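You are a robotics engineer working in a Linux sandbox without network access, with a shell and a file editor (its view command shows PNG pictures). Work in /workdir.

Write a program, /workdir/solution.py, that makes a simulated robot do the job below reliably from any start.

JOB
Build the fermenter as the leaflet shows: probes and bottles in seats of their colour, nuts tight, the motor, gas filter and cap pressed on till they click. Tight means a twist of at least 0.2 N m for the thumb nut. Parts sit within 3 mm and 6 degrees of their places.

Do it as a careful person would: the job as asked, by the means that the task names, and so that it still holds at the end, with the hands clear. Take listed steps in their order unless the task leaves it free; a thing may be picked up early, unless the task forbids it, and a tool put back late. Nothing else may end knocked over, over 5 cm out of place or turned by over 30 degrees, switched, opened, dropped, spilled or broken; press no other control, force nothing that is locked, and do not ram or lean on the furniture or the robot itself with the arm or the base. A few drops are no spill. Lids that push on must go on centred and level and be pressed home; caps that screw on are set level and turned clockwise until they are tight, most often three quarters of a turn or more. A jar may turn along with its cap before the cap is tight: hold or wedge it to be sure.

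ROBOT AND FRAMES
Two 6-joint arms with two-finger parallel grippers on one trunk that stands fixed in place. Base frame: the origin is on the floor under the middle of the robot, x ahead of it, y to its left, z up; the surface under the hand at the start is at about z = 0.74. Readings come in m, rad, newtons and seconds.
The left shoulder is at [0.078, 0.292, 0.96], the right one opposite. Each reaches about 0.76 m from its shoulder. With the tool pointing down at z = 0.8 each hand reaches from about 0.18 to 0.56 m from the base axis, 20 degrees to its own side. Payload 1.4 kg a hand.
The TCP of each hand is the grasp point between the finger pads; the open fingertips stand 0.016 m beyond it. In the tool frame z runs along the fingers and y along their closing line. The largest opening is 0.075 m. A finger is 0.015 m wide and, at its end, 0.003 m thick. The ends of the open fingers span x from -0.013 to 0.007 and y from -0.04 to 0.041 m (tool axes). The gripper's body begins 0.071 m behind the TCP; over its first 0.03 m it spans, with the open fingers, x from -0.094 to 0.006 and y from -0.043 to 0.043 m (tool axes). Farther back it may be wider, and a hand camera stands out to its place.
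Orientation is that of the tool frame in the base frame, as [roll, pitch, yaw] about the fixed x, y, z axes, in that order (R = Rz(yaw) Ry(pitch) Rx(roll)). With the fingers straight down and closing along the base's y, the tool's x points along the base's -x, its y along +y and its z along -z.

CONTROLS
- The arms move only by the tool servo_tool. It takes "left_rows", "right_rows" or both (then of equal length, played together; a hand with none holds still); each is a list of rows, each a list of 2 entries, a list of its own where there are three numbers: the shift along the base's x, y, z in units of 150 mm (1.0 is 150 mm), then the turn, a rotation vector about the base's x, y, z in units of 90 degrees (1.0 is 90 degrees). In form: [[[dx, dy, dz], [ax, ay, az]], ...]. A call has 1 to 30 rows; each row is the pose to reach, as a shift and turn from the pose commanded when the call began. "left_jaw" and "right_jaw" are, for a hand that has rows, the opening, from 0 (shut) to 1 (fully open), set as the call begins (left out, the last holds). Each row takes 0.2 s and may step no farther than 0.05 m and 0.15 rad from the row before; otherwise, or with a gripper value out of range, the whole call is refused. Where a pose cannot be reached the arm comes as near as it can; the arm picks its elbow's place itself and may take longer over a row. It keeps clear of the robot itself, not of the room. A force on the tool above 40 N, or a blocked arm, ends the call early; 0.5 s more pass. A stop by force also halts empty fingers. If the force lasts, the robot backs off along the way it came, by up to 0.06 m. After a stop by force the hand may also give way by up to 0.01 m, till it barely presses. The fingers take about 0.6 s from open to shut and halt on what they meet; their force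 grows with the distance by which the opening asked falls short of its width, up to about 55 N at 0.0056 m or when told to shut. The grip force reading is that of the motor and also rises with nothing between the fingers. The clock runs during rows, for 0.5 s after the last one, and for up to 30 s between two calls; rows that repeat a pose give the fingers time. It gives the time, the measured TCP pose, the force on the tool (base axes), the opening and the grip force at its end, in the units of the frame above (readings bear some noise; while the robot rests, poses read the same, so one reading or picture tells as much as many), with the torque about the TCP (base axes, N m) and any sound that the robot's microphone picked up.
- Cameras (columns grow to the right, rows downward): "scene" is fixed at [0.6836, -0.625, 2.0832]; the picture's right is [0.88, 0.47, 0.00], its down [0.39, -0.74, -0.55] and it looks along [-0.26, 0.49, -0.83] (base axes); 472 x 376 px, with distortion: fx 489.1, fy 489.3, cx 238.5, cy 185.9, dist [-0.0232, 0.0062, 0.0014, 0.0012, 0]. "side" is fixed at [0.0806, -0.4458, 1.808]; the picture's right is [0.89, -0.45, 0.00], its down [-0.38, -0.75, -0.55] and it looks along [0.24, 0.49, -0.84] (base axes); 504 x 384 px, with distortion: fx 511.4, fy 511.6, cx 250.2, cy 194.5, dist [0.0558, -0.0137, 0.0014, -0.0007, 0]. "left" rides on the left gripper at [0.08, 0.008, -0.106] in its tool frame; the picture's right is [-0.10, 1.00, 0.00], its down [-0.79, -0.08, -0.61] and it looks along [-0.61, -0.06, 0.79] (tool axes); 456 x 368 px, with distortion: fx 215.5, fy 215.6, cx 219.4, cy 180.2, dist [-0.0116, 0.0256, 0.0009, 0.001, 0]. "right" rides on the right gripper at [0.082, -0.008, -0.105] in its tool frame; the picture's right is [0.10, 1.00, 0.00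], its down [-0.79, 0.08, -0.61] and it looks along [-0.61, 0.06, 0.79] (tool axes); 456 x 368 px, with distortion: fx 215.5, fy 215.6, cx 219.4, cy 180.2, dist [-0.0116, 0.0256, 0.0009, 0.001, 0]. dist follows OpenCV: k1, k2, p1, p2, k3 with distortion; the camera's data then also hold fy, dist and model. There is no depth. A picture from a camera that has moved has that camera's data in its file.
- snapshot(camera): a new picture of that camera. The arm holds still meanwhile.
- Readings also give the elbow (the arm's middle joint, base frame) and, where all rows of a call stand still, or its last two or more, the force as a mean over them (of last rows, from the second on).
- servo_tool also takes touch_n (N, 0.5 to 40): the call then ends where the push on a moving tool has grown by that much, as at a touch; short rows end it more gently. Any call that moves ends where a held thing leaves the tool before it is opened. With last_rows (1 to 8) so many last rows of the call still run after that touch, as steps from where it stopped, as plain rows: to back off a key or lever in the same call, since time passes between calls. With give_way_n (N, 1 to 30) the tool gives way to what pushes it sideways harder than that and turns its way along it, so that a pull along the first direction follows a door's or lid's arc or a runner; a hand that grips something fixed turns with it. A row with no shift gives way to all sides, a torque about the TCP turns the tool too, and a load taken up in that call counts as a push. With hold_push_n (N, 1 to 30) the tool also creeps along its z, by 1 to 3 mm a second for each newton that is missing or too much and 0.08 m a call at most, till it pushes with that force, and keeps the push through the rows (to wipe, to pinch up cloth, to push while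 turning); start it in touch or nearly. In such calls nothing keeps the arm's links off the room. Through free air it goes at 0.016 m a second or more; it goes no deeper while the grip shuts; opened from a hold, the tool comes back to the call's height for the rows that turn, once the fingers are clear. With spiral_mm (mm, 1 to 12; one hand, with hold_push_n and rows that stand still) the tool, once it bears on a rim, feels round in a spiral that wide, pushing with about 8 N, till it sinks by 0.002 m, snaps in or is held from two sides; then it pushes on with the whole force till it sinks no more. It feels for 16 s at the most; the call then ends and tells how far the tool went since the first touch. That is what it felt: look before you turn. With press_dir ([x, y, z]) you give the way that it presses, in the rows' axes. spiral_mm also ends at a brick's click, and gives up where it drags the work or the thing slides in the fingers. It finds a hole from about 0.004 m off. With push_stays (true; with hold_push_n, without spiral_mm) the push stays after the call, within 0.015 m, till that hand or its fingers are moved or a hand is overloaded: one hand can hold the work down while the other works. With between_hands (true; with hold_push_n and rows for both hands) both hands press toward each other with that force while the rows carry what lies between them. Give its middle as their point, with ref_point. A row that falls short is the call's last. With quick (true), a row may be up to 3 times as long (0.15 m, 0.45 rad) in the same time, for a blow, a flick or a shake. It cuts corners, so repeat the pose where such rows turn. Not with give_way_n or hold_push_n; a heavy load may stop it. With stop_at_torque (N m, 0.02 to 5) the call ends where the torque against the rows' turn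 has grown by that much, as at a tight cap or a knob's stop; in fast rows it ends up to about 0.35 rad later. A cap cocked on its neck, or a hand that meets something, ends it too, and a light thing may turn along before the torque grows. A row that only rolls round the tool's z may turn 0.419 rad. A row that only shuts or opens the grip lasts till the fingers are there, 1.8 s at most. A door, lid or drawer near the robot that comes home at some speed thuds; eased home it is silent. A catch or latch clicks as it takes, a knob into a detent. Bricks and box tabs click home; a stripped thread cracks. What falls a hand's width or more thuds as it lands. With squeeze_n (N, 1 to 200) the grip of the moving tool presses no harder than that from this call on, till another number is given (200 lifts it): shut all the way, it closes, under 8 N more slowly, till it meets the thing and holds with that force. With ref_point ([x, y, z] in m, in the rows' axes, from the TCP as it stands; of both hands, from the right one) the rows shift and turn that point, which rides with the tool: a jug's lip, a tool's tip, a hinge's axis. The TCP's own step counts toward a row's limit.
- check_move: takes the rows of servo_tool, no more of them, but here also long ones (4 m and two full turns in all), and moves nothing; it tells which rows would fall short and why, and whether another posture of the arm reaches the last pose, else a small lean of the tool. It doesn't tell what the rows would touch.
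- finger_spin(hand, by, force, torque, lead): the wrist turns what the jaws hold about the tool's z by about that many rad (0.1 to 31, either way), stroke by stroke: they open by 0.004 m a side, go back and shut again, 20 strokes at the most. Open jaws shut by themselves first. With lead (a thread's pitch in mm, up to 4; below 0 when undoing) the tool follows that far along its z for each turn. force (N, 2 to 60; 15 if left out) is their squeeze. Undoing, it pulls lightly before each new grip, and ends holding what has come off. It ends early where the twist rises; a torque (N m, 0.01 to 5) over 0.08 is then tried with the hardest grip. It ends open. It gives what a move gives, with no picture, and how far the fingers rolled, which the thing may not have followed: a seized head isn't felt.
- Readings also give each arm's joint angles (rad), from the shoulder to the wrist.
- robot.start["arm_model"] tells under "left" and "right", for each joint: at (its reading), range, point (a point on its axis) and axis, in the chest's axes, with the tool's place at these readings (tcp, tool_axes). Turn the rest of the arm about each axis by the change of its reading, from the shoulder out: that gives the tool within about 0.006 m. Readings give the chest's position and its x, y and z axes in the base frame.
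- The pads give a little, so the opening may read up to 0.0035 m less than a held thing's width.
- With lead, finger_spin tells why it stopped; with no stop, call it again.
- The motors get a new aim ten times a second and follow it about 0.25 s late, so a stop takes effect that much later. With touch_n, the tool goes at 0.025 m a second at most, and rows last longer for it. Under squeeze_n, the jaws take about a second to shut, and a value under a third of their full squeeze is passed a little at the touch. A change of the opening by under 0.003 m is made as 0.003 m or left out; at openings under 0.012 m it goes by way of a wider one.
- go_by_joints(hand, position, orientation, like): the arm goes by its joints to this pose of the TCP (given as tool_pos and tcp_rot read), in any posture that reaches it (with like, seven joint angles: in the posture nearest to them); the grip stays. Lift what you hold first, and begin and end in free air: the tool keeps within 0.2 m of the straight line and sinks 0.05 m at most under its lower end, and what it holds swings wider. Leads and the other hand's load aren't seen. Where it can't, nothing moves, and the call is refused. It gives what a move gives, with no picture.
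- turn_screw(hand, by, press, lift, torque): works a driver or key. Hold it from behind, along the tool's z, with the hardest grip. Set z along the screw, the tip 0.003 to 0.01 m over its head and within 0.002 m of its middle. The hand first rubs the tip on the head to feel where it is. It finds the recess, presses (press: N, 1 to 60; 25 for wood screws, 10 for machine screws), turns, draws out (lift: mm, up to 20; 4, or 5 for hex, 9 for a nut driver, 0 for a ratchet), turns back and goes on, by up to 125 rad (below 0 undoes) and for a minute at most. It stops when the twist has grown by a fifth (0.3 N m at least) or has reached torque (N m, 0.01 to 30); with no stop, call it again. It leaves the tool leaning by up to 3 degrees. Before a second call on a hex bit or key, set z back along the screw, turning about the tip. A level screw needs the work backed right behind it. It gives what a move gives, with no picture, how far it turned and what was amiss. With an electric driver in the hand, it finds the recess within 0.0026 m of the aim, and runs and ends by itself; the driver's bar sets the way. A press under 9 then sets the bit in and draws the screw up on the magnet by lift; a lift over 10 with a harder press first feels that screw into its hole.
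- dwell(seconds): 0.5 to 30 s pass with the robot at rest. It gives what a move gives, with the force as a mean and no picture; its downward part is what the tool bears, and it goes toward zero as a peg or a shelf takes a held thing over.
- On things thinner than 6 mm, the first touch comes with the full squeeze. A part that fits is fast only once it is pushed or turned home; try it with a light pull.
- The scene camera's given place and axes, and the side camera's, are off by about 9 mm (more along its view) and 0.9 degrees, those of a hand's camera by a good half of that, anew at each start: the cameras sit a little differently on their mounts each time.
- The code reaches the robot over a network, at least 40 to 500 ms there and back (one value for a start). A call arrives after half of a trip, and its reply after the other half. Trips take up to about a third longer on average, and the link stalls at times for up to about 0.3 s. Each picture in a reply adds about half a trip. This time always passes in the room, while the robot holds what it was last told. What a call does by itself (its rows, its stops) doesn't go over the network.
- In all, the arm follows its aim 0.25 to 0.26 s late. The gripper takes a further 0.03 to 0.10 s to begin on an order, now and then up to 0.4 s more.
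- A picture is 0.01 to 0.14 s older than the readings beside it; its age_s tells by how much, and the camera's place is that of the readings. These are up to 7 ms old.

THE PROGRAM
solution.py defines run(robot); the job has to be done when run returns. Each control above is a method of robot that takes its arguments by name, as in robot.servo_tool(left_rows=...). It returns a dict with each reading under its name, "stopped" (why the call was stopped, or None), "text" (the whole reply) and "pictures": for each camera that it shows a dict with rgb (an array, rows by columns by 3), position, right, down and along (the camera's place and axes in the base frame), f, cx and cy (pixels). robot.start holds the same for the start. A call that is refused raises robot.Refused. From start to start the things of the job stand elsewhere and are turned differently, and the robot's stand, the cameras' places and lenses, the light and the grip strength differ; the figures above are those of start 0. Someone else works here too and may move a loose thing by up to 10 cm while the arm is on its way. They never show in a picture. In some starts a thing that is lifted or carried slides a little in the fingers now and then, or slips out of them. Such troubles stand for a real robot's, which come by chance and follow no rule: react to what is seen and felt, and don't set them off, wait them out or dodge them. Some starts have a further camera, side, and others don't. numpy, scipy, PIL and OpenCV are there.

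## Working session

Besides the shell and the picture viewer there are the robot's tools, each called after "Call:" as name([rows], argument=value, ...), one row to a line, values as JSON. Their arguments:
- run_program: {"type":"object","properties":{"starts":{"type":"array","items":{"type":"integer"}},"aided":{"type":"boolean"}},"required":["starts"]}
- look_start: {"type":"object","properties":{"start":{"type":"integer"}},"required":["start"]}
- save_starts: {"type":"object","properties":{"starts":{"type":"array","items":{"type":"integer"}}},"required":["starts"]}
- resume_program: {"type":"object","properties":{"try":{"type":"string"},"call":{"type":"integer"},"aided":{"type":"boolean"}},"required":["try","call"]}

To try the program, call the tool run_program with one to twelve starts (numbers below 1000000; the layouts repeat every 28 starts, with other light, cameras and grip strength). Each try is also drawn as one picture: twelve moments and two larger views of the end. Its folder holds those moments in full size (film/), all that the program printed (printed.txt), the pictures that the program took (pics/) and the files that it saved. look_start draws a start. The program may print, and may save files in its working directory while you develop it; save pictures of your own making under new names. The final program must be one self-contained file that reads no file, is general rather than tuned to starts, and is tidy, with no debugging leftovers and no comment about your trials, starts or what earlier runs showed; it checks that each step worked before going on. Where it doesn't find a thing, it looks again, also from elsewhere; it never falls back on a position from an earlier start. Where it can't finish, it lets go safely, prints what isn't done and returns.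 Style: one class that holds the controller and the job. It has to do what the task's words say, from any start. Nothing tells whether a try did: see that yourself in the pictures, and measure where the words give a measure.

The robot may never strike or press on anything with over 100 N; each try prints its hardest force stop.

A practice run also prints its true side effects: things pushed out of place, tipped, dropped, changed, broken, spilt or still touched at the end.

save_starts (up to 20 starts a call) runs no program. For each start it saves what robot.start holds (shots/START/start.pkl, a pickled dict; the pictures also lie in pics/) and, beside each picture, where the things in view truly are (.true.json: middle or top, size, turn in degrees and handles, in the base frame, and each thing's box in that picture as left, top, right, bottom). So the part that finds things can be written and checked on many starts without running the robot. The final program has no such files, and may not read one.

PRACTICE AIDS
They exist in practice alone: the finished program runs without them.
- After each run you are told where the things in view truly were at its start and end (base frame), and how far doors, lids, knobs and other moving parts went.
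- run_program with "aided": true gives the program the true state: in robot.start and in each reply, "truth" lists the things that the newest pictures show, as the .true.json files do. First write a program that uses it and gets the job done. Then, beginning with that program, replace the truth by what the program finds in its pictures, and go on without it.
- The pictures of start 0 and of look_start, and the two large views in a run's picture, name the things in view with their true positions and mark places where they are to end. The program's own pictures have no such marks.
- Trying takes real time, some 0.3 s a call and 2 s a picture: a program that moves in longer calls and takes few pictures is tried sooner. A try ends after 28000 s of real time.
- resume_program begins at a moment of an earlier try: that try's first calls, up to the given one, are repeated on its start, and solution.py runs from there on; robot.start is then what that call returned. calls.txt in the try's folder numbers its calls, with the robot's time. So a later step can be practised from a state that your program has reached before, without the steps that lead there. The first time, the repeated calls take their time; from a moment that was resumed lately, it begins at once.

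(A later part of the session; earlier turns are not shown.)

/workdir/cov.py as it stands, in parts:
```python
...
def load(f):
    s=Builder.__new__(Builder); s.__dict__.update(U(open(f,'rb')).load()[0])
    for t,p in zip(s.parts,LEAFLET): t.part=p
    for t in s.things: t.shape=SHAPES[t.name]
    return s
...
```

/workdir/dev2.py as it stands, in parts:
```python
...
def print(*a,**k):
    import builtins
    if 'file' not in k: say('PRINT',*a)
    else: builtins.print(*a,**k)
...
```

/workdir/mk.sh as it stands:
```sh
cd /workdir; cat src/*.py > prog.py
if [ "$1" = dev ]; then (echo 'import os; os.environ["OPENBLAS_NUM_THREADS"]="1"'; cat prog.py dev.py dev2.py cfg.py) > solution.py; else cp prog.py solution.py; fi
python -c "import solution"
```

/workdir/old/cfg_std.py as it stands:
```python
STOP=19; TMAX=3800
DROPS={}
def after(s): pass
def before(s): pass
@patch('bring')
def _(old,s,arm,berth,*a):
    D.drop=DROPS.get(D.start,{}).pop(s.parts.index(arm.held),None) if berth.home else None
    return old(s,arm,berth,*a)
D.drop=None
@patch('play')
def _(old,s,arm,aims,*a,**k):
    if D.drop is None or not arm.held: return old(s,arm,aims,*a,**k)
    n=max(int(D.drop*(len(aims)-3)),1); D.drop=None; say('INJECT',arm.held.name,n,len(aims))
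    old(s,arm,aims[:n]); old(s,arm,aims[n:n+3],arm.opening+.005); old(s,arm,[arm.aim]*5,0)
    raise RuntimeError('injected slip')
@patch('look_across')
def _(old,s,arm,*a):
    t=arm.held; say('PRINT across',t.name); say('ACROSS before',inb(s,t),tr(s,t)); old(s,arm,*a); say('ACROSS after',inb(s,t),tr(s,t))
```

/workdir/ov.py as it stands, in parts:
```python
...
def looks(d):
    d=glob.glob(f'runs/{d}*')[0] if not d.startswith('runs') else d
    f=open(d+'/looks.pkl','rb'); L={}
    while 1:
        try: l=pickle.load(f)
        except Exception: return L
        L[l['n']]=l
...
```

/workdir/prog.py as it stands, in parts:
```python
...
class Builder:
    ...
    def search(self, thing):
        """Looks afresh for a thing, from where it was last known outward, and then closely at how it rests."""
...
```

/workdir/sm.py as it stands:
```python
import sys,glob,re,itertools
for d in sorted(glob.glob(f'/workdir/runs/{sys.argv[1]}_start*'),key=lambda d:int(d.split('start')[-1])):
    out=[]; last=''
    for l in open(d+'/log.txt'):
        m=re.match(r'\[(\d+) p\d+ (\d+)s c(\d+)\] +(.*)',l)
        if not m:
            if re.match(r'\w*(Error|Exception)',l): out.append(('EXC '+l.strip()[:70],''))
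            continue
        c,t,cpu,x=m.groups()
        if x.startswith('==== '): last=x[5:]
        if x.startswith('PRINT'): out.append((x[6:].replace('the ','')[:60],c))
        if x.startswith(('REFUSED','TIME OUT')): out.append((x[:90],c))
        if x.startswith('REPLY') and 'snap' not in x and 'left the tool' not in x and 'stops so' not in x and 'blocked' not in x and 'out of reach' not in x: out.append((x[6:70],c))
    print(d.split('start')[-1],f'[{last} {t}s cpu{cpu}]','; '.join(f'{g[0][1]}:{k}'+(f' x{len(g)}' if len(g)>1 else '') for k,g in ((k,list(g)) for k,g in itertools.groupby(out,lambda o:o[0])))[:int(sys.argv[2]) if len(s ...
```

Call:
run_program(starts=[0,4,12,14,19,24], aided=true)

```text
start 0: the program ran to its end; ended at 1034 s after 370 calls; force stops 0; side effects: none; picture: runs/043_start0/film.png
truly, at the start (base frame, m): culture vessel middle [0.447, 0.425, 0.792], turned -85.0 degrees; baffle cage middle [0.528, 0.635, 0.784], turned 178.0 degrees; sealing ring middle [0.282, 0.447, 0.748], turned -102.0 degrees; fermenter head middle [0.351, 0.723, 0.755], turned 177.0 degrees; stirrer middle [0.256, -0.122, 0.812], turned 76.0 degrees; blue acidity probe middle [0.481, -0.138, 0.83], turned -90.0 degrees; yellow temperature probe middle [0.481, -0.048, 0.83], turned -90.0 degrees; black sampling tube middle [0.481, -0.228, 0.823], turned -90.0 degrees; green gas tube middle [0.481, -0.093, 0.827], turned -90.0 degrees; red condenser middle [0.481, -0.183, 0.886], turned -90.0 degrees; acid bottle middle [0.394, -0.255, 0.778], turned -55.0 degrees; alkali bottle middle [0.347, -0.189, 0.778], turned -173.0 degrees; inoculum vial middle [0.3, -0.053, 0.772], turned -94.0 degrees; thumb nut middle [0.389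, -0.009, 0.749], turned -164.0 degrees; thumb nut middle [0.273, -0.011, 0.749], turned 180.0 degrees; thumb nut middle [0.219, -0.237, 0.749], turned -95.0 degrees
truly, at the end (base frame, m): culture vessel middle [0.447, 0.425, 0.792], turned -85.0 degrees; baffle cage middle [0.528, 0.635, 0.784], turned 178.0 degrees; sealing ring middle [0.282, 0.447, 0.748], turned -102.0 degrees; fermenter head middle [0.351, 0.723, 0.755], turned 177.0 degrees; stirrer middle [0.256, -0.122, 0.812], turned 76.0 degrees; blue acidity probe middle [0.481, -0.138, 0.83], turned -90.0 degrees; yellow temperature probe middle [0.481, -0.048, 0.83], turned -90.0 degrees; black sampling tube middle [0.481, -0.228, 0.823], turned -90.0 degrees; green gas tube middle [0.481, -0.093, 0.827], turned -90.0 degrees; red condenser middle [0.481, -0.183, 0.886], turned -90.0 degrees; acid bottle middle [0.394, -0.255, 0.778], turned -55.0 degrees; alkali bottle middle [0.347, -0.189, 0.778], turned -173.0 degrees; inoculum vial middle [0.3, -0.053, 0.772], turned -94.0 degrees; thumb nut middle [0.459, 0.2, 0.891], turned -175.0 degrees; thumb nut middle [0.273, -0.011, 0.749], turned 180.0 degrees; thumb nut middle [0.354, 0.273, 0.891], turned 135.0 degrees

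start 4: the program ran to its end; ended at 840 s after 288 calls; force stops 0; side effects: none; picture: runs/043_start4/film.png
truly, at the start (base frame, m): culture vessel middle [0.489, 0.331, 0.792], turned -120.0 degrees; baffle cage middle [0.493, 0.497, 0.784], turned 39.0 degrees; sealing ring middle [0.296, 0.349, 0.748], turned -86.0 degrees; fermenter head middle [0.301, 0.543, 0.755], turned 71.0 degrees; stirrer middle [0.529, -0.026, 0.812], turned -62.0 degrees; blue acidity probe middle [0.481, -0.238, 0.83], turned -90.0 degrees; yellow temperature probe middle [0.481, -0.148, 0.83], turned -90.0 degrees; black sampling tube middle [0.481, -0.328, 0.823], turned -90.0 degrees; green gas tube middle [0.481, -0.193, 0.827], turned -90.0 degrees; red condenser middle [0.481, -0.283, 0.886], turned -90.0 degrees; acid bottle middle [0.378, -0.365, 0.778], turned -60.0 degrees; alkali bottle middle [0.57, -0.167, 0.778], turned 56.0 degrees; inoculum vial middle [0.227, -0.32, 0.772], turned -15.0 degrees; thumb nut middle [0.361, -0.168, 0.749], turned -84.0 degrees; thumb nut middle [0.314, -0.308, 0.749], turned 108.0 degrees; thumb nut middle [0.207, 0.039, 0.749], turned 129.0 degrees
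truly, at the end (base frame, m): culture vessel middle [0.489, 0.331, 0.792], turned -120.0 degrees; baffle cage middle [0.493, 0.497, 0.784], turned 39.0 degrees; sealing ring middle [0.296, 0.349, 0.748], turned -86.0 degrees; fermenter head middle [0.301, 0.543, 0.755], turned 71.0 degrees; stirrer middle [0.529, -0.026, 0.812], turned -62.0 degrees; blue acidity probe middle [0.481, -0.238, 0.83], turned -90.0 degrees; yellow temperature probe middle [0.481, -0.148, 0.83], turned -90.0 degrees; black sampling tube middle [0.481, -0.328, 0.823], turned -90.0 degrees; green gas tube middle [0.481, -0.193, 0.827], turned -90.0 degrees; red condenser middle [0.481, -0.283, 0.886], turned -90.0 degrees; acid bottle middle [0.378, -0.365, 0.778], turned -60.0 degrees; alkali bottle middle [0.57, -0.167, 0.778], turned 56.0 degrees; inoculum vial middle [0.227, -0.32, 0.772], turned -15.0 degrees; thumb nut middle [0.805, -0.379, 0.754], turned -52.0 degrees; thumb nut middle [0.354, 0.173, 0.891], turned -45.0 degrees; thumb nut middle [0.207, 0.039, 0.749], turned 129.0 degrees

start 12: the program ran to its end; ended at 629 s after 242 calls; force stops 1, the hardest at 40 N; side effects: none; picture: runs/043_start12/film.png
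truly, at the start (base frame, m): culture vessel middle [0.486, 0.484, 0.792], turned -109.0 degrees; baffle cage middle [0.472, 0.672, 0.784], turned 97.0 degrees; sealing ring middle [0.291, 0.439, 0.748], turned -96.0 degrees; fermenter head middle [0.292, 0.608, 0.755], turned 176.0 degrees; stirrer middle [0.541, 0.245, 0.812], turned 30.0 degrees; blue acidity probe middle [0.481, -0.138, 0.83], turned -90.0 degrees; yellow temperature probe middle [0.481, -0.048, 0.83], turned -90.0 degrees; black sampling tube middle [0.481, -0.228, 0.823], turned -90.0 degrees; green gas tube middle [0.481, -0.093, 0.827], turned -90.0 degrees; red condenser middle [0.481, -0.183, 0.886], turned -90.0 degrees; acid bottle middle [0.229, -0.159, 0.778], turned -5.0 degrees; alkali bottle middle [0.246, 0.057, 0.778], turned 1.0 degrees; inoculum vial middle [0.46, -0.302, 0.772], turned -96.0 degrees; thumb nut middle [0.313, 0.019, 0.749], turned -28.0 degrees; thumb nut middle [0.286, -0.133, 0.749], turned -77.0 degrees; thumb nut middle [0.294, -0.258, 0.749], turned -12.0 degrees
truly, at the end (base frame, m): culture vessel middle [0.486, 0.484, 0.792], turned -109.0 degrees; baffle cage middle [0.472, 0.672, 0.784], turned 97.0 degrees; sealing ring middle [0.291, 0.439, 0.748], turned -96.0 degrees; fermenter head middle [0.292, 0.608, 0.755], turned 176.0 degrees; stirrer middle [0.541, 0.245, 0.812], turned 30.0 degrees; blue acidity probe middle [0.481, -0.138, 0.83], turned -90.0 degrees; yellow temperature probe middle [0.481, -0.048, 0.83], turned -90.0 degrees; black sampling tube middle [0.481, -0.228, 0.823], turned -90.0 degrees; green gas tube middle [0.481, -0.093, 0.827], turned -90.0 degrees; red condenser middle [0.481, -0.183, 0.886], turned -90.0 degrees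; acid bottle middle [0.229, -0.159, 0.778], turned -5.0 degrees; alkali bottle middle [0.246, 0.057, 0.778], turned 1.0 degrees; inoculum vial middle [0.46, -0.302, 0.772], turned -96.0 degrees; thumb nut middle [0.459, 0.2, 0.891], turned 128.0 degrees; thumb nut middle [0.354, 0.273, 0.891], turned 26.0 degrees; thumb nut middle [0.294, -0.258, 0.749], turned -12.0 degrees

start 14: the program ran to its end; ended at 716 s after 265 calls; force stops 0; side effects: none; picture: runs/043_start14/film.png
truly, at the start (base frame, m): culture vessel middle [0.434, 0.316, 0.792], turned 170.0 degrees; baffle cage middle [0.595, 0.377, 0.784], turned 92.0 degrees; sealing ring middle [0.246, 0.335, 0.748], turned -87.0 degrees; fermenter head middle [0.284, 0.502, 0.755], turned -176.0 degrees; stirrer middle [0.507, 0.043, 0.812], turned 110.0 degrees; blue acidity probe middle [0.431, -0.238, 0.83], turned -90.0 degrees; yellow temperature probe middle [0.431, -0.148, 0.83], turned -90.0 degrees; black sampling tube middle [0.431, -0.328, 0.823], turned -90.0 degrees; green gas tube middle [0.431, -0.193, 0.827], turned -90.0 degrees; red condenser middle [0.431, -0.283, 0.886], turned -90.0 degrees; acid bottle middle [0.213, -0.285, 0.778], turned -174.0 degrees; alkali bottle middle [0.289, -0.404, 0.778], turned -35.0 degrees; inoculum vial middle [0.282, -0.168, 0.772], turned -86.0 degrees; thumb nut middle [0.232, -0.096, 0.749], turned 0.0 degrees; thumb nut middle [0.324, -0.103, 0.749], turned 69.0 degrees; thumb nut middle [0.203, -0.038, 0.749], turned 169.0 degrees
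truly, at the end (base frame, m): culture vessel middle [0.434, 0.316, 0.792], turned 170.0 degrees; baffle cage middle [0.595, 0.377, 0.784], turned 92.0 degrees; sealing ring middle [0.246, 0.335, 0.748], turned -87.0 degrees; fermenter head middle [0.284, 0.502, 0.755], turned -176.0 degrees; stirrer middle [0.507, 0.043, 0.812], turned 110.0 degrees; blue acidity probe middle [0.431, -0.238, 0.83], turned -90.0 degrees; yellow temperature probe middle [0.431, -0.148, 0.83], turned -90.0 degrees; black sampling tube middle [0.431, -0.328, 0.823], turned -90.0 degrees; green gas tube middle [0.431, -0.193, 0.827], turned -90.0 degrees; red condenser middle [0.431, -0.283, 0.886], turned -90.0 degrees; acid bottle middle [0.213, -0.285, 0.778], turned -174.0 degrees; alkali bottle middle [0.289, -0.404, 0.778], turned -35.0 degrees; inoculum vial middle [0.282, -0.168, 0.772], turned -86.0 degrees; thumb nut middle [0.304, 0.173, 0.891], turned -136.0 degrees; thumb nut middle [0.409, 0.1, 0.891], turned -76.0 degrees; thumb nut middle [0.203, -0.038, 0.749], turned 169.0 degrees

start 19: the program ran to its end; ended at 1354 s after 717 calls; force stops 1, the hardest at 40 N; side effects: none; picture: runs/043_start19/film.png
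truly, at the start (base frame, m): culture vessel middle [0.438, 0.254, 0.792], turned 80.0 degrees; baffle cage middle [0.511, 0.443, 0.784], turned 92.0 degrees; sealing ring middle [0.253, 0.23, 0.748], turned 18.0 degrees; fermenter head middle [0.288, 0.472, 0.755], turned -178.0 degrees; stirrer middle [0.331, -0.534, 0.812], turned -15.0 degrees; blue acidity probe middle [0.431, -0.338, 0.83], turned -90.0 degrees; yellow temperature probe middle [0.431, -0.248, 0.83], turned -90.0 degrees; black sampling tube middle [0.431, -0.428, 0.823], turned -90.0 degrees; green gas tube middle [0.431, -0.293, 0.827], turned -90.0 degrees; red condenser middle [0.431, -0.383, 0.886], turned -90.0 degrees; acid bottle middle [0.252, -0.289, 0.778], turned 13.0 degrees; alkali bottle middle [0.233, -0.392, 0.778], turned 89.0 degrees; inoculum vial middle [0.317, -0.251, 0.772], turned 124.0 degrees; thumb nut middle [0.179, -0.076, 0.749], turned -118.0 degrees; thumb nut middle [0.244, -0.238, 0.749], turned -1.0 degrees; thumb nut middle [0.452, -0.548, 0.749], turned 118.0 degrees
truly, at the end (base frame, m): culture vessel middle [0.438, 0.254, 0.792], turned 80.0 degrees; baffle cage middle [0.511, 0.443, 0.784], turned 92.0 degrees; sealing ring middle [0.253, 0.23, 0.748], turned 18.0 degrees; fermenter head middle [0.288, 0.472, 0.755], turned -178.0 degrees; stirrer middle [0.331, -0.534, 0.812], turned -15.0 degrees; blue acidity probe middle [0.431, -0.338, 0.83], turned -90.0 degrees; yellow temperature probe middle [0.431, -0.248, 0.83], turned -90.0 degrees; black sampling tube middle [0.431, -0.428, 0.823], turned -90.0 degrees; green gas tube middle [0.431, -0.293, 0.827], turned -90.0 degrees; red condenser middle [0.431, -0.383, 0.886], turned -90.0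 degrees; acid bottle middle [0.252, -0.289, 0.778], turned 13.0 degrees; alkali bottle middle [0.233, -0.392, 0.778], turned 89.0 degrees; inoculum vial middle [0.317, -0.251, 0.772], turned 124.0 degrees; thumb nut middle [0.306, 0.073, 0.891], turned 152.0 degrees; thumb nut middle [0.244, -0.238, 0.749], turned -1.0 degrees; thumb nut middle [0.41, -0.001, 0.891], turned -45.0 degrees

start 24: the program ran to its end; ended at 499 s after 198 calls; force stops 1, the hardest at 40 N; side effects: none; picture: runs/043_start24/film.png
truly, at the start (base frame, m): culture vessel middle [0.508, 0.273, 0.792], turned -107.0 degrees; baffle cage middle [0.645, 0.468, 0.784], turned -102.0 degrees; sealing ring middle [0.345, 0.277, 0.748], turned -82.0 degrees; fermenter head middle [0.357, 0.456, 0.755], turned 178.0 degrees; stirrer middle [0.272, -0.142, 0.812], turned 66.0 degrees; blue acidity probe middle [0.531, -0.288, 0.83], turned -90.0 degrees; yellow temperature probe middle [0.531, -0.198, 0.83], turned -90.0 degrees; black sampling tube middle [0.531, -0.378, 0.823], turned -90.0 degrees; green gas tube middle [0.531, -0.243, 0.827], turned -90.0 degrees; red condenser middle [0.531, -0.333, 0.886], turned -90.0 degrees; acid bottle middle [0.274, -0.275, 0.778], turned 54.0 degrees; alkali bottle middle [0.683, -0.333, 0.778], turned 109.0 degrees; inoculum vial middle [0.587, -0.054, 0.772], turned 107.0 degrees; thumb nut middle [0.648, -0.262, 0.749], turned 141.0 degrees; thumb nut middle [0.395, -0.358, 0.749], turned 40.0 degrees; thumb nut middle [0.427, -0.294, 0.749], turned -144.0 degrees
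truly, at the end (base frame, m): culture vessel middle [0.508, 0.273, 0.792], turned -107.0 degrees; baffle cage middle [0.645, 0.468, 0.784], turned -102.0 degrees; sealing ring middle [0.345, 0.277, 0.748], turned -82.0 degrees; fermenter head middle [0.357, 0.456, 0.755], turned 178.0 degrees; stirrer middle [0.272, -0.142, 0.812], turned 66.0 degrees; blue acidity probe middle [0.531, -0.288, 0.83], turned -90.0 degrees; yellow temperature probe middle [0.531, -0.198, 0.83], turned -90.0 degrees; black sampling tube middle [0.531, -0.378, 0.823], turned -90.0 degrees; green gas tube middle [0.531, -0.243, 0.827], turned -90.0 degrees; red condenser middle [0.531, -0.333, 0.886], turned -90.0 degrees; acid bottle middle [0.274, -0.275, 0.778], turned 54.0 degrees; alkali bottle middle [0.683, -0.333, 0.778], turned 109.0 degrees; inoculum vial middle [0.587, -0.054, 0.772], turned 107.0 degrees; thumb nut middle [0.648, -0.262, 0.749], turned 141.0 degrees; thumb nut middle [0.509, 0.05, 0.891], turned 105.0 degrees; thumb nut middle [0.404, 0.123, 0.891], turned 140.0 degrees
```

```bash
cd /workdir; python sm.py 043 500
```

```text
0 [DONE 1034s cpu253] 275:nut: it is not where it was; 329:across nut; 335:REFUSED go_by_joints it found no way there; nothing moved; 370:Not done: vessel, cage, ring, head, nut, nut, nut, stirrer, 
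4 [DONE 840s cpu245] 123:staging what looked like it is something else; 135:nut: no arm can bring it to its place x8; 173:GAVE UP; 288:Not done: vessel, cage, ring, head, nut, nut, nut, stirrer, 
12 [DONE 629s cpu156] 170:across nut; 198:[('stopped', 'stopped in row 4 (right hand): the force on the to; 198:staging stopped in row 4 (right hand): force on tool passed ; 242:Not done: vessel, cage, ring, head, nut, nut, nut, stirrer, 
14 [DONE 716s cpu197] 113:staging fingers missed it; 265:Not done: vessel, cage, ring, head, nut, nut, nut, stirrer, 
19 [DONE 1354s cpu203] 221:across nut x2; 399:nut: it would not go in; 463:across nut x2; 632:nut: it would not go in; 678:[('stopped', 'stopped in row 16 (left hand): the force on the to; 678:staging stopped in row 16 (left hand): force on tool passed ; 717:Not done: vessel, cage, ring, head, nut, nut, nut, stirrer, 
24 [DONE 499s cpu126] 55:[('stopped', 'stopped in row 5 (right hand): the force on the to; 55:staging stopped in row 5 (right hand): force on tool passed ; 158:staging stopped in row 6 (right hand): held thing left tool;; 198:Not done: vessel, cage, ring, head, nut, nut, nut, stirrer, 
```

```bash
cd /workdir && cat > lr.py <<'EOF'
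import re,sys
a=sys.argv
for l in open('runs/%s/log.txt'%a[1].replace('/','_start')):
    m=re.match(r'\[(\d+)',l)
    if m and int(a[2])<=int(m[1])<=int(a[3]) and re.search(a[4] if len(a)>4 else '.',l):
        l=re.sub(r' \d+s c\d+| gates \[[^]]*\]| dq \[[^]]*\]| M \[[^]]*\]| z \[[^]]*\]| yaw \S+| in berth|0000+\d','',l)
        print(re.sub(' +',' ',l).replace('[ ','[').replace(' ]',']').strip()[:int(a[5]) if len(a)>5 else 140])
EOF
python lr.py 043/24 42 55; echo; python lr.py 043/12 184 198 'plan|hold|slide|cross|jaws|REPLY|press'; echo; python lr.py 043/19 664 678 'plan|hold|slide|cross|jaws|REPLY|press'
```

```text
[42 p18] look l base:0.58/86/0.9 vessel:0.73/89/0.4 cage:0.74/124/0.4 ring:0.70/46/0.2 head:0.96/36/0.2
[42 p18] locate alkali bottle True 0.73(0.73)@682,-332,t0 err [-1. 1.4 0.]
[42 p18] locate nut True 0.55(0.55)@646,-259,t0 0.55(0.55)@649,-264,t0 0.54(0.54)@646,-260,t0 err [-1.6 2.8 0.5]
[42 p18] left off [-6.6 6.9 -3.2 -3.3 -26.7 -4.3] stand [-1.2 2.3 0.7] [1. -17.7 1.2] flange [0.6 -0.1 0.5][-1.1 -1.4 0.1] drag [1.2 1.1 1.1
[42 p18] right off [2.3 10.4 -1.1 -11.5 2.9 -13.7] stand [-2.2 -0.4 2.] [2.7 -10.4 0.4] flange [0.6 0.4 -2.5][0.8 1.6 -0.7] drag [0.6 1. 0.9
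[42 p18] base [431.2 49.9 740.][0. 0. -1.] rack [100.6 -249.5 0.] leaflet [246.2 64.8 0.][0. 0. 10.8]
[42 p18] ==== ASSEMBLE
[42 p18] ==== STAGING 0
[42 p18] plan nut right cost 1.5 [393.7 -358.8 762.4] tilt 10 hd -60 0.045 [410. -354.6 747.]
[43 p18] cross l [220. 560. 1040.] tilt 17 hd 57 err [0.5 -0.9 -0.6]
[44 p18] cross r [393.7 -358.8 799.4] tilt 10 hd -60 err [-0.3 -1. -0.5]
[45 p19] look r rack:0.50/80/2.5 nut:0.71/41/1.5 nut:0.74/46/1.7 green :0.28/6/2.0 black :0.99/4/0.2 blue p:0.70/28/0.8 motor:0.30/25/0.6 co
[46 p19] slide err [1.3 -2.2 1.7] op 45.1 F [-0.2 0.6 0.9]
[47 p19] steer [1.3 -2.2] -> [0.4 -0.8] 1
[48 p19] dip want 2.6 op 45.1 F [-1.9 0.2 0.6]
[49 p19] jaws (0,) op 27.1 F [0. -0.1 0.2] 12.5
[50 p19] slide err [-1. 0.2 -2.4] op 27.1 F [0.7 0.1 -0.9]
[51 p20] look r rack:0.52/74/0.4 nut:0.64/43/0.3 nut:0.71/47/0.1 green :0.18/3/0.5 blue p:0.66/23/0.1 motor:0.29/25/0.1 alkali:0.94/14/0.2
[51 p20] hold moved [0.2 0.2 -0.1][9.7 9.1 1.8] TRUE [-38.8 -408.3 37.] tilt 1 est [-38.2 -409.1 36.9]
[53 p20] cross r [390.1 -353.6 781.6] tilt 46 hd -10 err [-5.9 0.5 -3.9]
[54 p21] look r rack:0.77/83/0.9 nut:0.62/47/0.0 nut:0.67/30/0.3 yellow:0.78/28/0.2 green :0.84/25/0.4 black :0.89/7/0.1 blue p:0.61/12/0.0 
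[55 p21] REPLY [('stopped', 'stopped in row 5 (right hand): the force on the tool passed its limit at 40 N (the readings are from after the 
[55 p21] PRINT staging stopped in row 5 (right hand): the force on the tool passed its limit at 40 N (the readings are from after the stop);

[184 p49] jaws (0.0339,) op 33.8 F [0.1 0.3 -0.2] 0.1
[185 p49] slide err [0. -1.6 0.6] op 33.8 F [-0.5 0. -0.1]
[186 p50] plan nut right cost 2.4 [284.6 -120.7 762.4] tilt 10 hd 30 0.045 [323.9 7.9 747.]
[189 p50] cross r [284.6 -120.7 799.4] tilt 10 hd 30 err [-0.2 4.5 0.7]
[191 p51] slide err [3.1 2.3 0.9] op 44.9 F [0. 0.5 0.2]
[193 p51] jaws (0,) op 26.9 F [-0.4 0.4 0.9] 12.8
[194 p51] slide err [2. 2. -0.4] op 26.9 F [1.5 0.7 -0.6]
[195 p52] hold moved [-0.4 0. 0.1][7.4 -8. 1.3] TRUE [-92.8 -332.3 39.] tilt 0 est [-92.1 -332.6 38.7]
[196 p52] cross r [323.2 -13.1 782.9] tilt 46 hd 104 err [-3.1 -6.6 -7.5]
[198 p53] REPLY [('stopped', 'stopped in row 4 (right hand): the force on the tool passed its limit at 40 N (the readings are from after the

[670 p71] slide err [-0. -0.3 -1.5] op 26.9 F [-0.3 0.2 -1.2]
[672 p71] press (3.5,) False [0.4 -0.3 -2.] axis [1.3 -4.8] op 26.9 F [0.3 1. 1.]
[673 p71] jaws (0.0339,) op 33.9 F [0.5 0.2 -1.1] 0.1
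[674 p71] slide err [0. -0.3 -0.6] op 33.9 F [0.8 -1.1 0.6]
[675 p72] plan nut left cost 14.7 [177.5 -62.8 762.2] tilt 5 hd -0 0.045 [357.6 209.6 747.]
[678 p72] REPLY [('stopped', 'stopped in row 16 (left hand): the force on the tool passed its limit at 40 N (the readings are from after the
```

```bash
cd /workdir && python lr.py 043/19 150 262 'plan|hold moved| dip|FOUND|press|jaws' 130 | head -42
```

```text
[151 p42] jaws (0,) op 26.9 F [-0.9 0. -0.7] 10.5
[153 p43] hold moved [0.4 0.1 -0.3][8.2 -9.7 14.3] TRUE [159.2 -99.3 48.] tilt 90 est [158.4 -97.4 48.]
[157 p44] hold moved [-0. 0. -0.1][3.1 -0. 5.4] TRUE [81.2 -3.3 178.] tilt 2 est [79.6 -1.9 178.]
[158 p44] dip [1.7 -1.9 25.9] axis [0.4 1.4] want 15.2 op 26.9 F [-1.8 -3.4 5.8]
[159 p44] dip [1.8 -1.8 26.1] axis [1.7 3.7] want 14.0 op 26.9 F [-1.5 -3.9 5.9]
[168 p45] hold moved [0. 0. -0.1][1.5 1.3 2.7] TRUE [82.2 -5.3 166.] tilt 5 est [80.7 -3.2 166.4]
[177 p45] dip [2.5 -2.1 6.3] axis [114.5 -104.3] want 7.6 op 26.9 F [-2. -3.6 2.3]
[179 p45] dip [3.1 0.3 25.2] axis [-14.3 -22.7] want 13.5 op 26.9 F [-1.5 -3.4 6.2]
[180 p45] dip [3.1 0.3 25.3] axis [-11.9 -17.7] want 12.9 op 26.9 F [-2.6 -3.6 5.1]
[189 p46] hold moved [0. 0. -0.1][0.9 0.2 1.6] TRUE [82.2 -6.3 158.] tilt 8 est [80.9 -4.4 158.5]
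[198 p46] dip [1.8 -2.1 6.1] axis [115.7 -118.5] want 7.5 op 26.9 F [-1. -3.9 2.4]
[200 p46] dip [4.9 3.4 25.8] axis [-20.2 -28.2] want 14.6 op 26.9 F [-1. -3.9 5.6]
[201 p46] dip [5. 3.6 25.9] axis [-19.5 -26.7] want 13.8 op 26.9 F [-1.7 -3.6 5.6]
[210 p46] dip [2.2 -1.6 6.1] axis [113.8 -117.3] want 7.4 op 26.9 F [-1.5 -2.8 2.]
[212 p46] dip [6.1 3.8 26.5] axis [-32. -23.7] want 15.2 op 26.9 F [-1.1 -4.1 5.9]
[213 p46] dip [6. 3.6 26.5] axis [-32. -23.7] want 14.4 op 26.9 F [-1.2 -4.2 5.7]
[228 p48] hold moved [-0.9 0. -0.7][1.2 0.3 2.] TRUE [82.2 -4.3 158.] tilt 9 est [80.9 -2.6 158.3]
[237 p48] dip [2.4 -2.2 6.6] axis [106.1 -134.7] want 7.5 op 26.9 F [-0.3 -1.1 1.2]
[239 p48] dip [5.7 4.1 25.8] axis [-26.4 -33.7] want 14.4 op 26.9 F [-1.2 -3.8 4.7]
[240 p48] dip [5.8 4.2 25.8] axis [-28.4 -32.9] want 13.3 op 26.9 F [-1.2 -3.8 5.5]
[249 p48] dip [2.4 -2.6 6.7] axis [98.8 -116.9] want 7.8 op 26.9 F [-0.9 -2.8 2.]
[251 p48] dip [6.7 4.2 27.1] axis [-37.1 -20.1] want 15.2 op 26.9 F [-0.6 -4.1 6.1]
[252 p48] dip [6.7 4.2 27.2] axis [-37. -19.9] want 14.4 op 26.9 F [-0.7 -4.2 6.1]
[261 p48] dip [2.5 -3.4 6.6] axis [106.2 -100.6] want 7.7 op 26.9 F [-1.5 -3.1 2.5]
```

```bash
cd /workdir && python lr.py 043/19 135 157 'plan|cross' ; python - <<'EOF'
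import pickle,numpy as np,glob,cv2
for d,n in (('043_start24',55),('043_start12',198),('043_start19',678),('043_start19',159)):
    calls={}
    f=open(f'runs/{d}/calls.pkl','rb')
    try:
        while True: c=pickle.load(f); calls[c[0]]=c
    except EOFError: pass
    k=calls[n][2]; h='left' if 'left_rows' in k else 'right'
    ns=sorted(calls); i=ns.index(n)
    print(d,h,len(k[h+'_rows']),np.round(np.array(k[h+'_rows'])[:,0,2]*150)[-9:])
    for m in ns[i-1:i+1]: o=calls[m][3]; print('  ',m,o[h+'_tool_pos'],o[h+'_tcp_rot'],o[h+'_ft_force'],o[h+'_opening'],o.get('heard'),str(o['stopped'])[60:330])
ims=[]
for d,n in (('043_start24',54),('043_start12',197),('043_start19',157)):
    f=open(f'runs/{d}/looks.pkl','rb')
    while True:
        l=pickle.load(f)
        if l['call']==n: break
    ims.append(cv2.imdecode(l['pic']['rgb'],1)[...,::-1])
cv2.imwrite('v/a.png',np.hstack(ims))
EOF
grep -n "^CAMERA_BODY" -A2 src/e_parts.py; ls runs/043_start19/film
```

```text
[135 p39] cross r [414.6 -83.1 839.7] tilt 41 hd 0 err [-1.3 -0.7 -1.5]
[137 p40] cross r [220. -560. 1040.] tilt 17 hd -57 err [-0.5 1. 0.1]
[139 p40] cross l [491.3 -27.7 823.5] tilt 39 hd -103 err [-1.6 2.9 -5.3]
[140 p41] plan nut right cost 11.2 [478. -89.4 755.6] tilt 29 hd 24 0.045 home
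[142 p41] cross l [220. 560. 1040.] tilt 17 hd 57 err [1.1 -0.1 0.7]
[143 p41] cross r [478.1 -89.7 804.8] tilt 29 hd 24 err [-2.9 -0.1 -1.9]
[156 p43] cross r [406.3 15. 922.2] tilt 61 hd 150 err [1. -1.1 2.9]
043_start24 right 6 [-15. -21. -27. -27. -27. -23.]
   53 [0.3857, -0.3516, 0.7771] [2.836, 0.717, 2.733] [-0.8, -0.4, -1.7] 0.0271 None 
   55 [0.3854, -0.3515, 0.759] [2.834, 0.723, 2.738] [1.0, -0.3, -1.4] 0.0271 None its limit at 40 N (the readings are from after the stop); the commanded pose is now the measured one
043_start12 right 6 [-14. -18. -24. -24. -24. -22.]
   196 [0.3183, -0.021, 0.7821] [-2.601, 0.623, -1.018] [0.2, -0.9, -1.0] 0.0269 None 
   198 [0.3188, -0.0188, 0.7682] [-2.587, 0.634, -0.986] [0.2, 0.0, -0.3] 0.0269 None its limit at 40 N (the readings are from after the stop); the commanded pose is now the measured one
043_start19 left 18 [ -34.  -63.  -93. -123. -148. -183. -183. -183. -173.]
   677 [0.2519, -0.027, 0.9648] [3.131, -0.003, 2.4] [2.1, -1.0, 0.4] 0.0449 None 
   678 [0.2001, -0.0792, 0.8262] [3.132, -0.115, -3.056] [0.1, 0.9, -0.9] 0.0449 None its limit at 40 N (the readings are from after the stop); the commanded pose is now the measured one
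043_start19 right 6 [10.  7.  3. -0. -0. -0.]
   158 [0.4047, -0.001, 0.925] [-3.105, -1.026, -0.576] [-1.8, -3.4, 5.8] 0.0269 None 
   159 [0.4047, -0.0008, 0.9251] [-3.11, -1.026, -0.571] [-1.5, -3.9, 5.9] 0.0269 None 
20:CAMERA_BODY = np.array([(x, y, z) for x, y, z in np.mgrid[-14:15:7, -14:15:7, -28:1:7].reshape(3, -1).T
21-                        if y == -14 or z == 0 or abs(x) == y == 14]) * MM
22-SIGHT_LINE = np.linspace((70, 0, -88), (18, 0, -8), 9) * MM
00_0s.png
01_45s.png
02_72s.png
03_153s.png
04_233s.png
05_351s.png
06_440s.png
07_603s.png
08_828s.png
09_1078s.png
10_1196s.png
11_1354s.png
```

View /workdir/v/a.png

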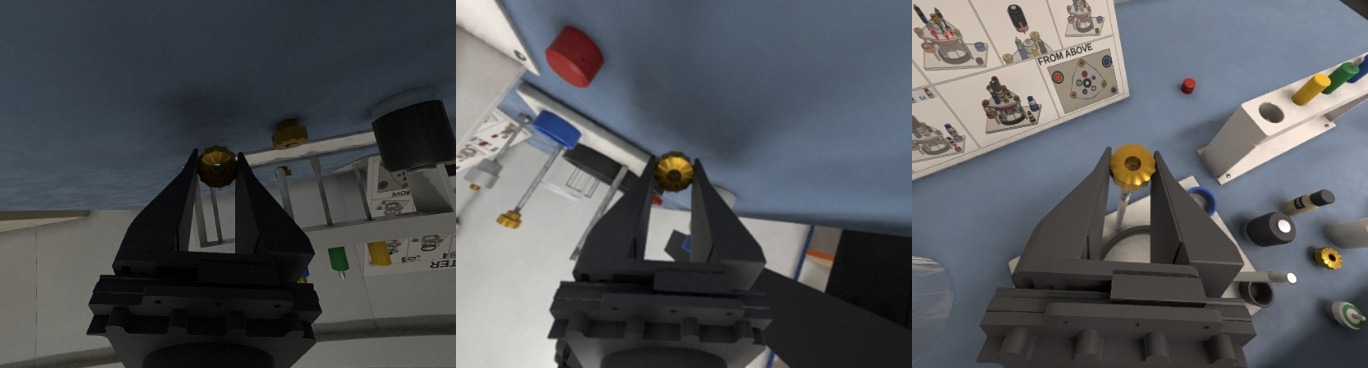

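```bash
cd /workdir && grep -h -o "PRINT [a-z ]*:\? stopped in row.\{0,40\}force" runs/0[234]*/log.txt | sed 's/stopped.*//' | sort | uniq -c; grep -l "PRINT.*the force on" runs/0[234]*/log.txt | tr '\n' ' '; echo; for s in 0 4 12 14 19 24; do echo "-- $s"; python lr.py 043/$s 0 999 'plan|FOUND|====|PRINT [sn]' 200 | sed -E 's/^\[[0-9]+ p[0-9]+\] //; s/plan nut (.)[a-z]+ cost ([0-9]+)[^]]*\] tilt ([0-9]+) hd \S+ 0.0([0-9]{2})[0-9]* (\[[0-9]+|home).*/\1:c\2,t\3,o\4>\5/; s/FOUND.*tilt ([0-9]+).*/(\1)/; s/FOUND.*/(?)/; s/==== (STAGING|STEP).*/\1/; s/PRINT //' | cut -c1-28 | tr '\n' ' '; echo; done
```

```text
      1 PRINT condenser 
     10 PRINT nut: 
      3 PRINT staging 
runs/022_start33/log.txt runs/024_start72/log.txt runs/026_start108/log.txt runs/026_start84/log.txt runs/043_start12/log.txt runs/043_start19/log.txt runs/043_start24/log.txt 
-- 0
==== ASSEMBLE STAGING l:c2,t5,o45>[364 (59) l:c9,t3,o45>[381 (90) r:c7,t0,o37>[701 (90) STEP (90) r:c15,t33,o36>home STAGING r:c4,t15,o45>[400 (90) l:c6,t37,o45>[332 (90) r:c31,t43,o45>[691 (90) STEP (90) r:c35,t45,o45>[232 (90) r:c7,t22,o45>home nut: it is not where it was (90) l:c15,t19,o45>home ==== DONE 
-- 4
==== ASSEMBLE STAGING r:c3,t15,o45>[322 (57) l:c5,t26,o45>[248 (90) r:c12,t12,o28>[693 staging what looked like it  STEP (90) nut: no arm can bring it to  nut: no arm can bring it to  nut: no arm can bring it to  (90) nut: no arm can bring it to  nut: no arm can bring it to  nut: no arm can bring it to  (90) nut: no arm can bring it to  nut: no arm can bring it to  STAGING r:c1,t10,o45>[345 (59) l:c7,t17,o45>[305 (90) r:c13,t32,o45>[699 (90) STEP (90) r:c13,t48,o45>home ==== DONE 
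-- 12
==== ASSEMBLE STAGING r:c2,t5,o45>[288 (54) r:c5,t1,o45>[317 (90) r:c10,t23,o28>[696 (90) STEP (90) r:c11,t23,o36>home STAGING r:c2,t10,o45>[323 staging stopped in row 4 (ri STEP (0) l:c1,t5,o45>home ==== DONE 
-- 14
==== ASSEMBLE STAGING r:c3,t10,o45>[302 (55) l:c6,t5,o45>[342 (90) r:c9,t33,o37>[696 staging the fingers missed i STEP (0) l:c1,t10,o45>home STAGING l:c6,t15,o45>[303 (59) r:c6,t3,o45>[302 (59) r:c7,t14,o45>[732 (90) STEP (90) r:c10,t49,o45>home ==== DONE 
-- 19
==== ASSEMBLE STAGING r:c3,t10,o45>[500 (59) l:c6,t19,o45>[492 (90) r:c6,t21,o37>[740 (90) STEP (90) r:c23,t51,o37>[493 (90) r:c11,t29,o45>home nut: it would not go in plan nut right cost 5.5 held nut: it would not go in (59) l:c5,t42,o45>home STAGING l:c14,t5,o45>[357 staging stopped in row 16 (l STEP (0) l:c11,t5,o45>home ==== DONE 
-- 24
==== ASSEMBLE STAGING r:c1,t10,o45>[410 staging stopped in row 5 (ri STEP (0) r:c3,t30,o45>home STAGING r:c1,t10,o45>[274 (54) l:c5,t19,o45>[286 (90) r:c10,t48,o45>[718 staging stopped in row 6 (ri STEP (54) l:c6,t23,o45>home ==== DONE 
```

```bash
cd /workdir && cp old/cfg_std.py cfg.py && ./mk.sh && awk 'length>120{print FILENAME": "FNR}' solution.py; rm -rf old/src_run044; cp -r src old/src_run044; diff <(cat old/src_run040/*.py) solution.py | grep '^>'
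```

```text
>          rolls=False, loose=False, clicks=False, squeeze=40):
>     squeeze: how hard the fingers hold it while it is carried.
>                   squeeze=squeeze, lies=[resting(SHAPES[name], slope) for slope in lies])
>     *[step("nut", "base", (*post, 141.4), [(0, POST_TOP)], 18, 27, lies=[35, 0, -90], squeeze=10) for post in POSTS],
>     pinch, width, endwise = waist or (part.pinch if upright else part.pinch - 3 * MM, part.width, False)
>     tools = np.array([pose((0, side, pinch), (endwise * np.pi / 2, 0, 0)) @ pointing(heading * DEG, tilt * DEG)
>                       @ pose(-PINCH - UP * shy * MM) for tilt, shy, side, heading in choices])
>     """Further ways to hold a turned shape once it has fallen, as (height, width, whether from end to end)."""
>         yield height, 2 * np.maximum(r0, r1)[abs(z0 + z1 - 2 * height) < abs(z1 - z0) + 12 * MM].max(), False
>     if shape.height < 2 * r0.max():
>         yield shape.height / 2, shape.height, True
>         holds, drawbacks = grips(part, is_upright(frame), waist)
>         pinch, width = waist[:2] if waist else (part.pinch, part.width)
>         """Betters a move, if it can, by one that leaves the thing in the rack or on the table, easier to take."""
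>         attitudes = [np.eye(4)] + [lie for lie in part.lies if lie[2, 2] > -0.5 and uprightness < 0.9]
>         if uprightness < -0.5:
>             attitudes = [*attitudes[:2], resting(thing.shape, -20), *part.lies[-1:]]
>         for attitude in attitudes:
>                 detours = np.where(holds[:, 2, 2] < -0.5, 3, 6) + 3 * (attitudes[1] - attitude)[2, 2]
>         self.set_jaws(arm, 0, part.squeeze)
```

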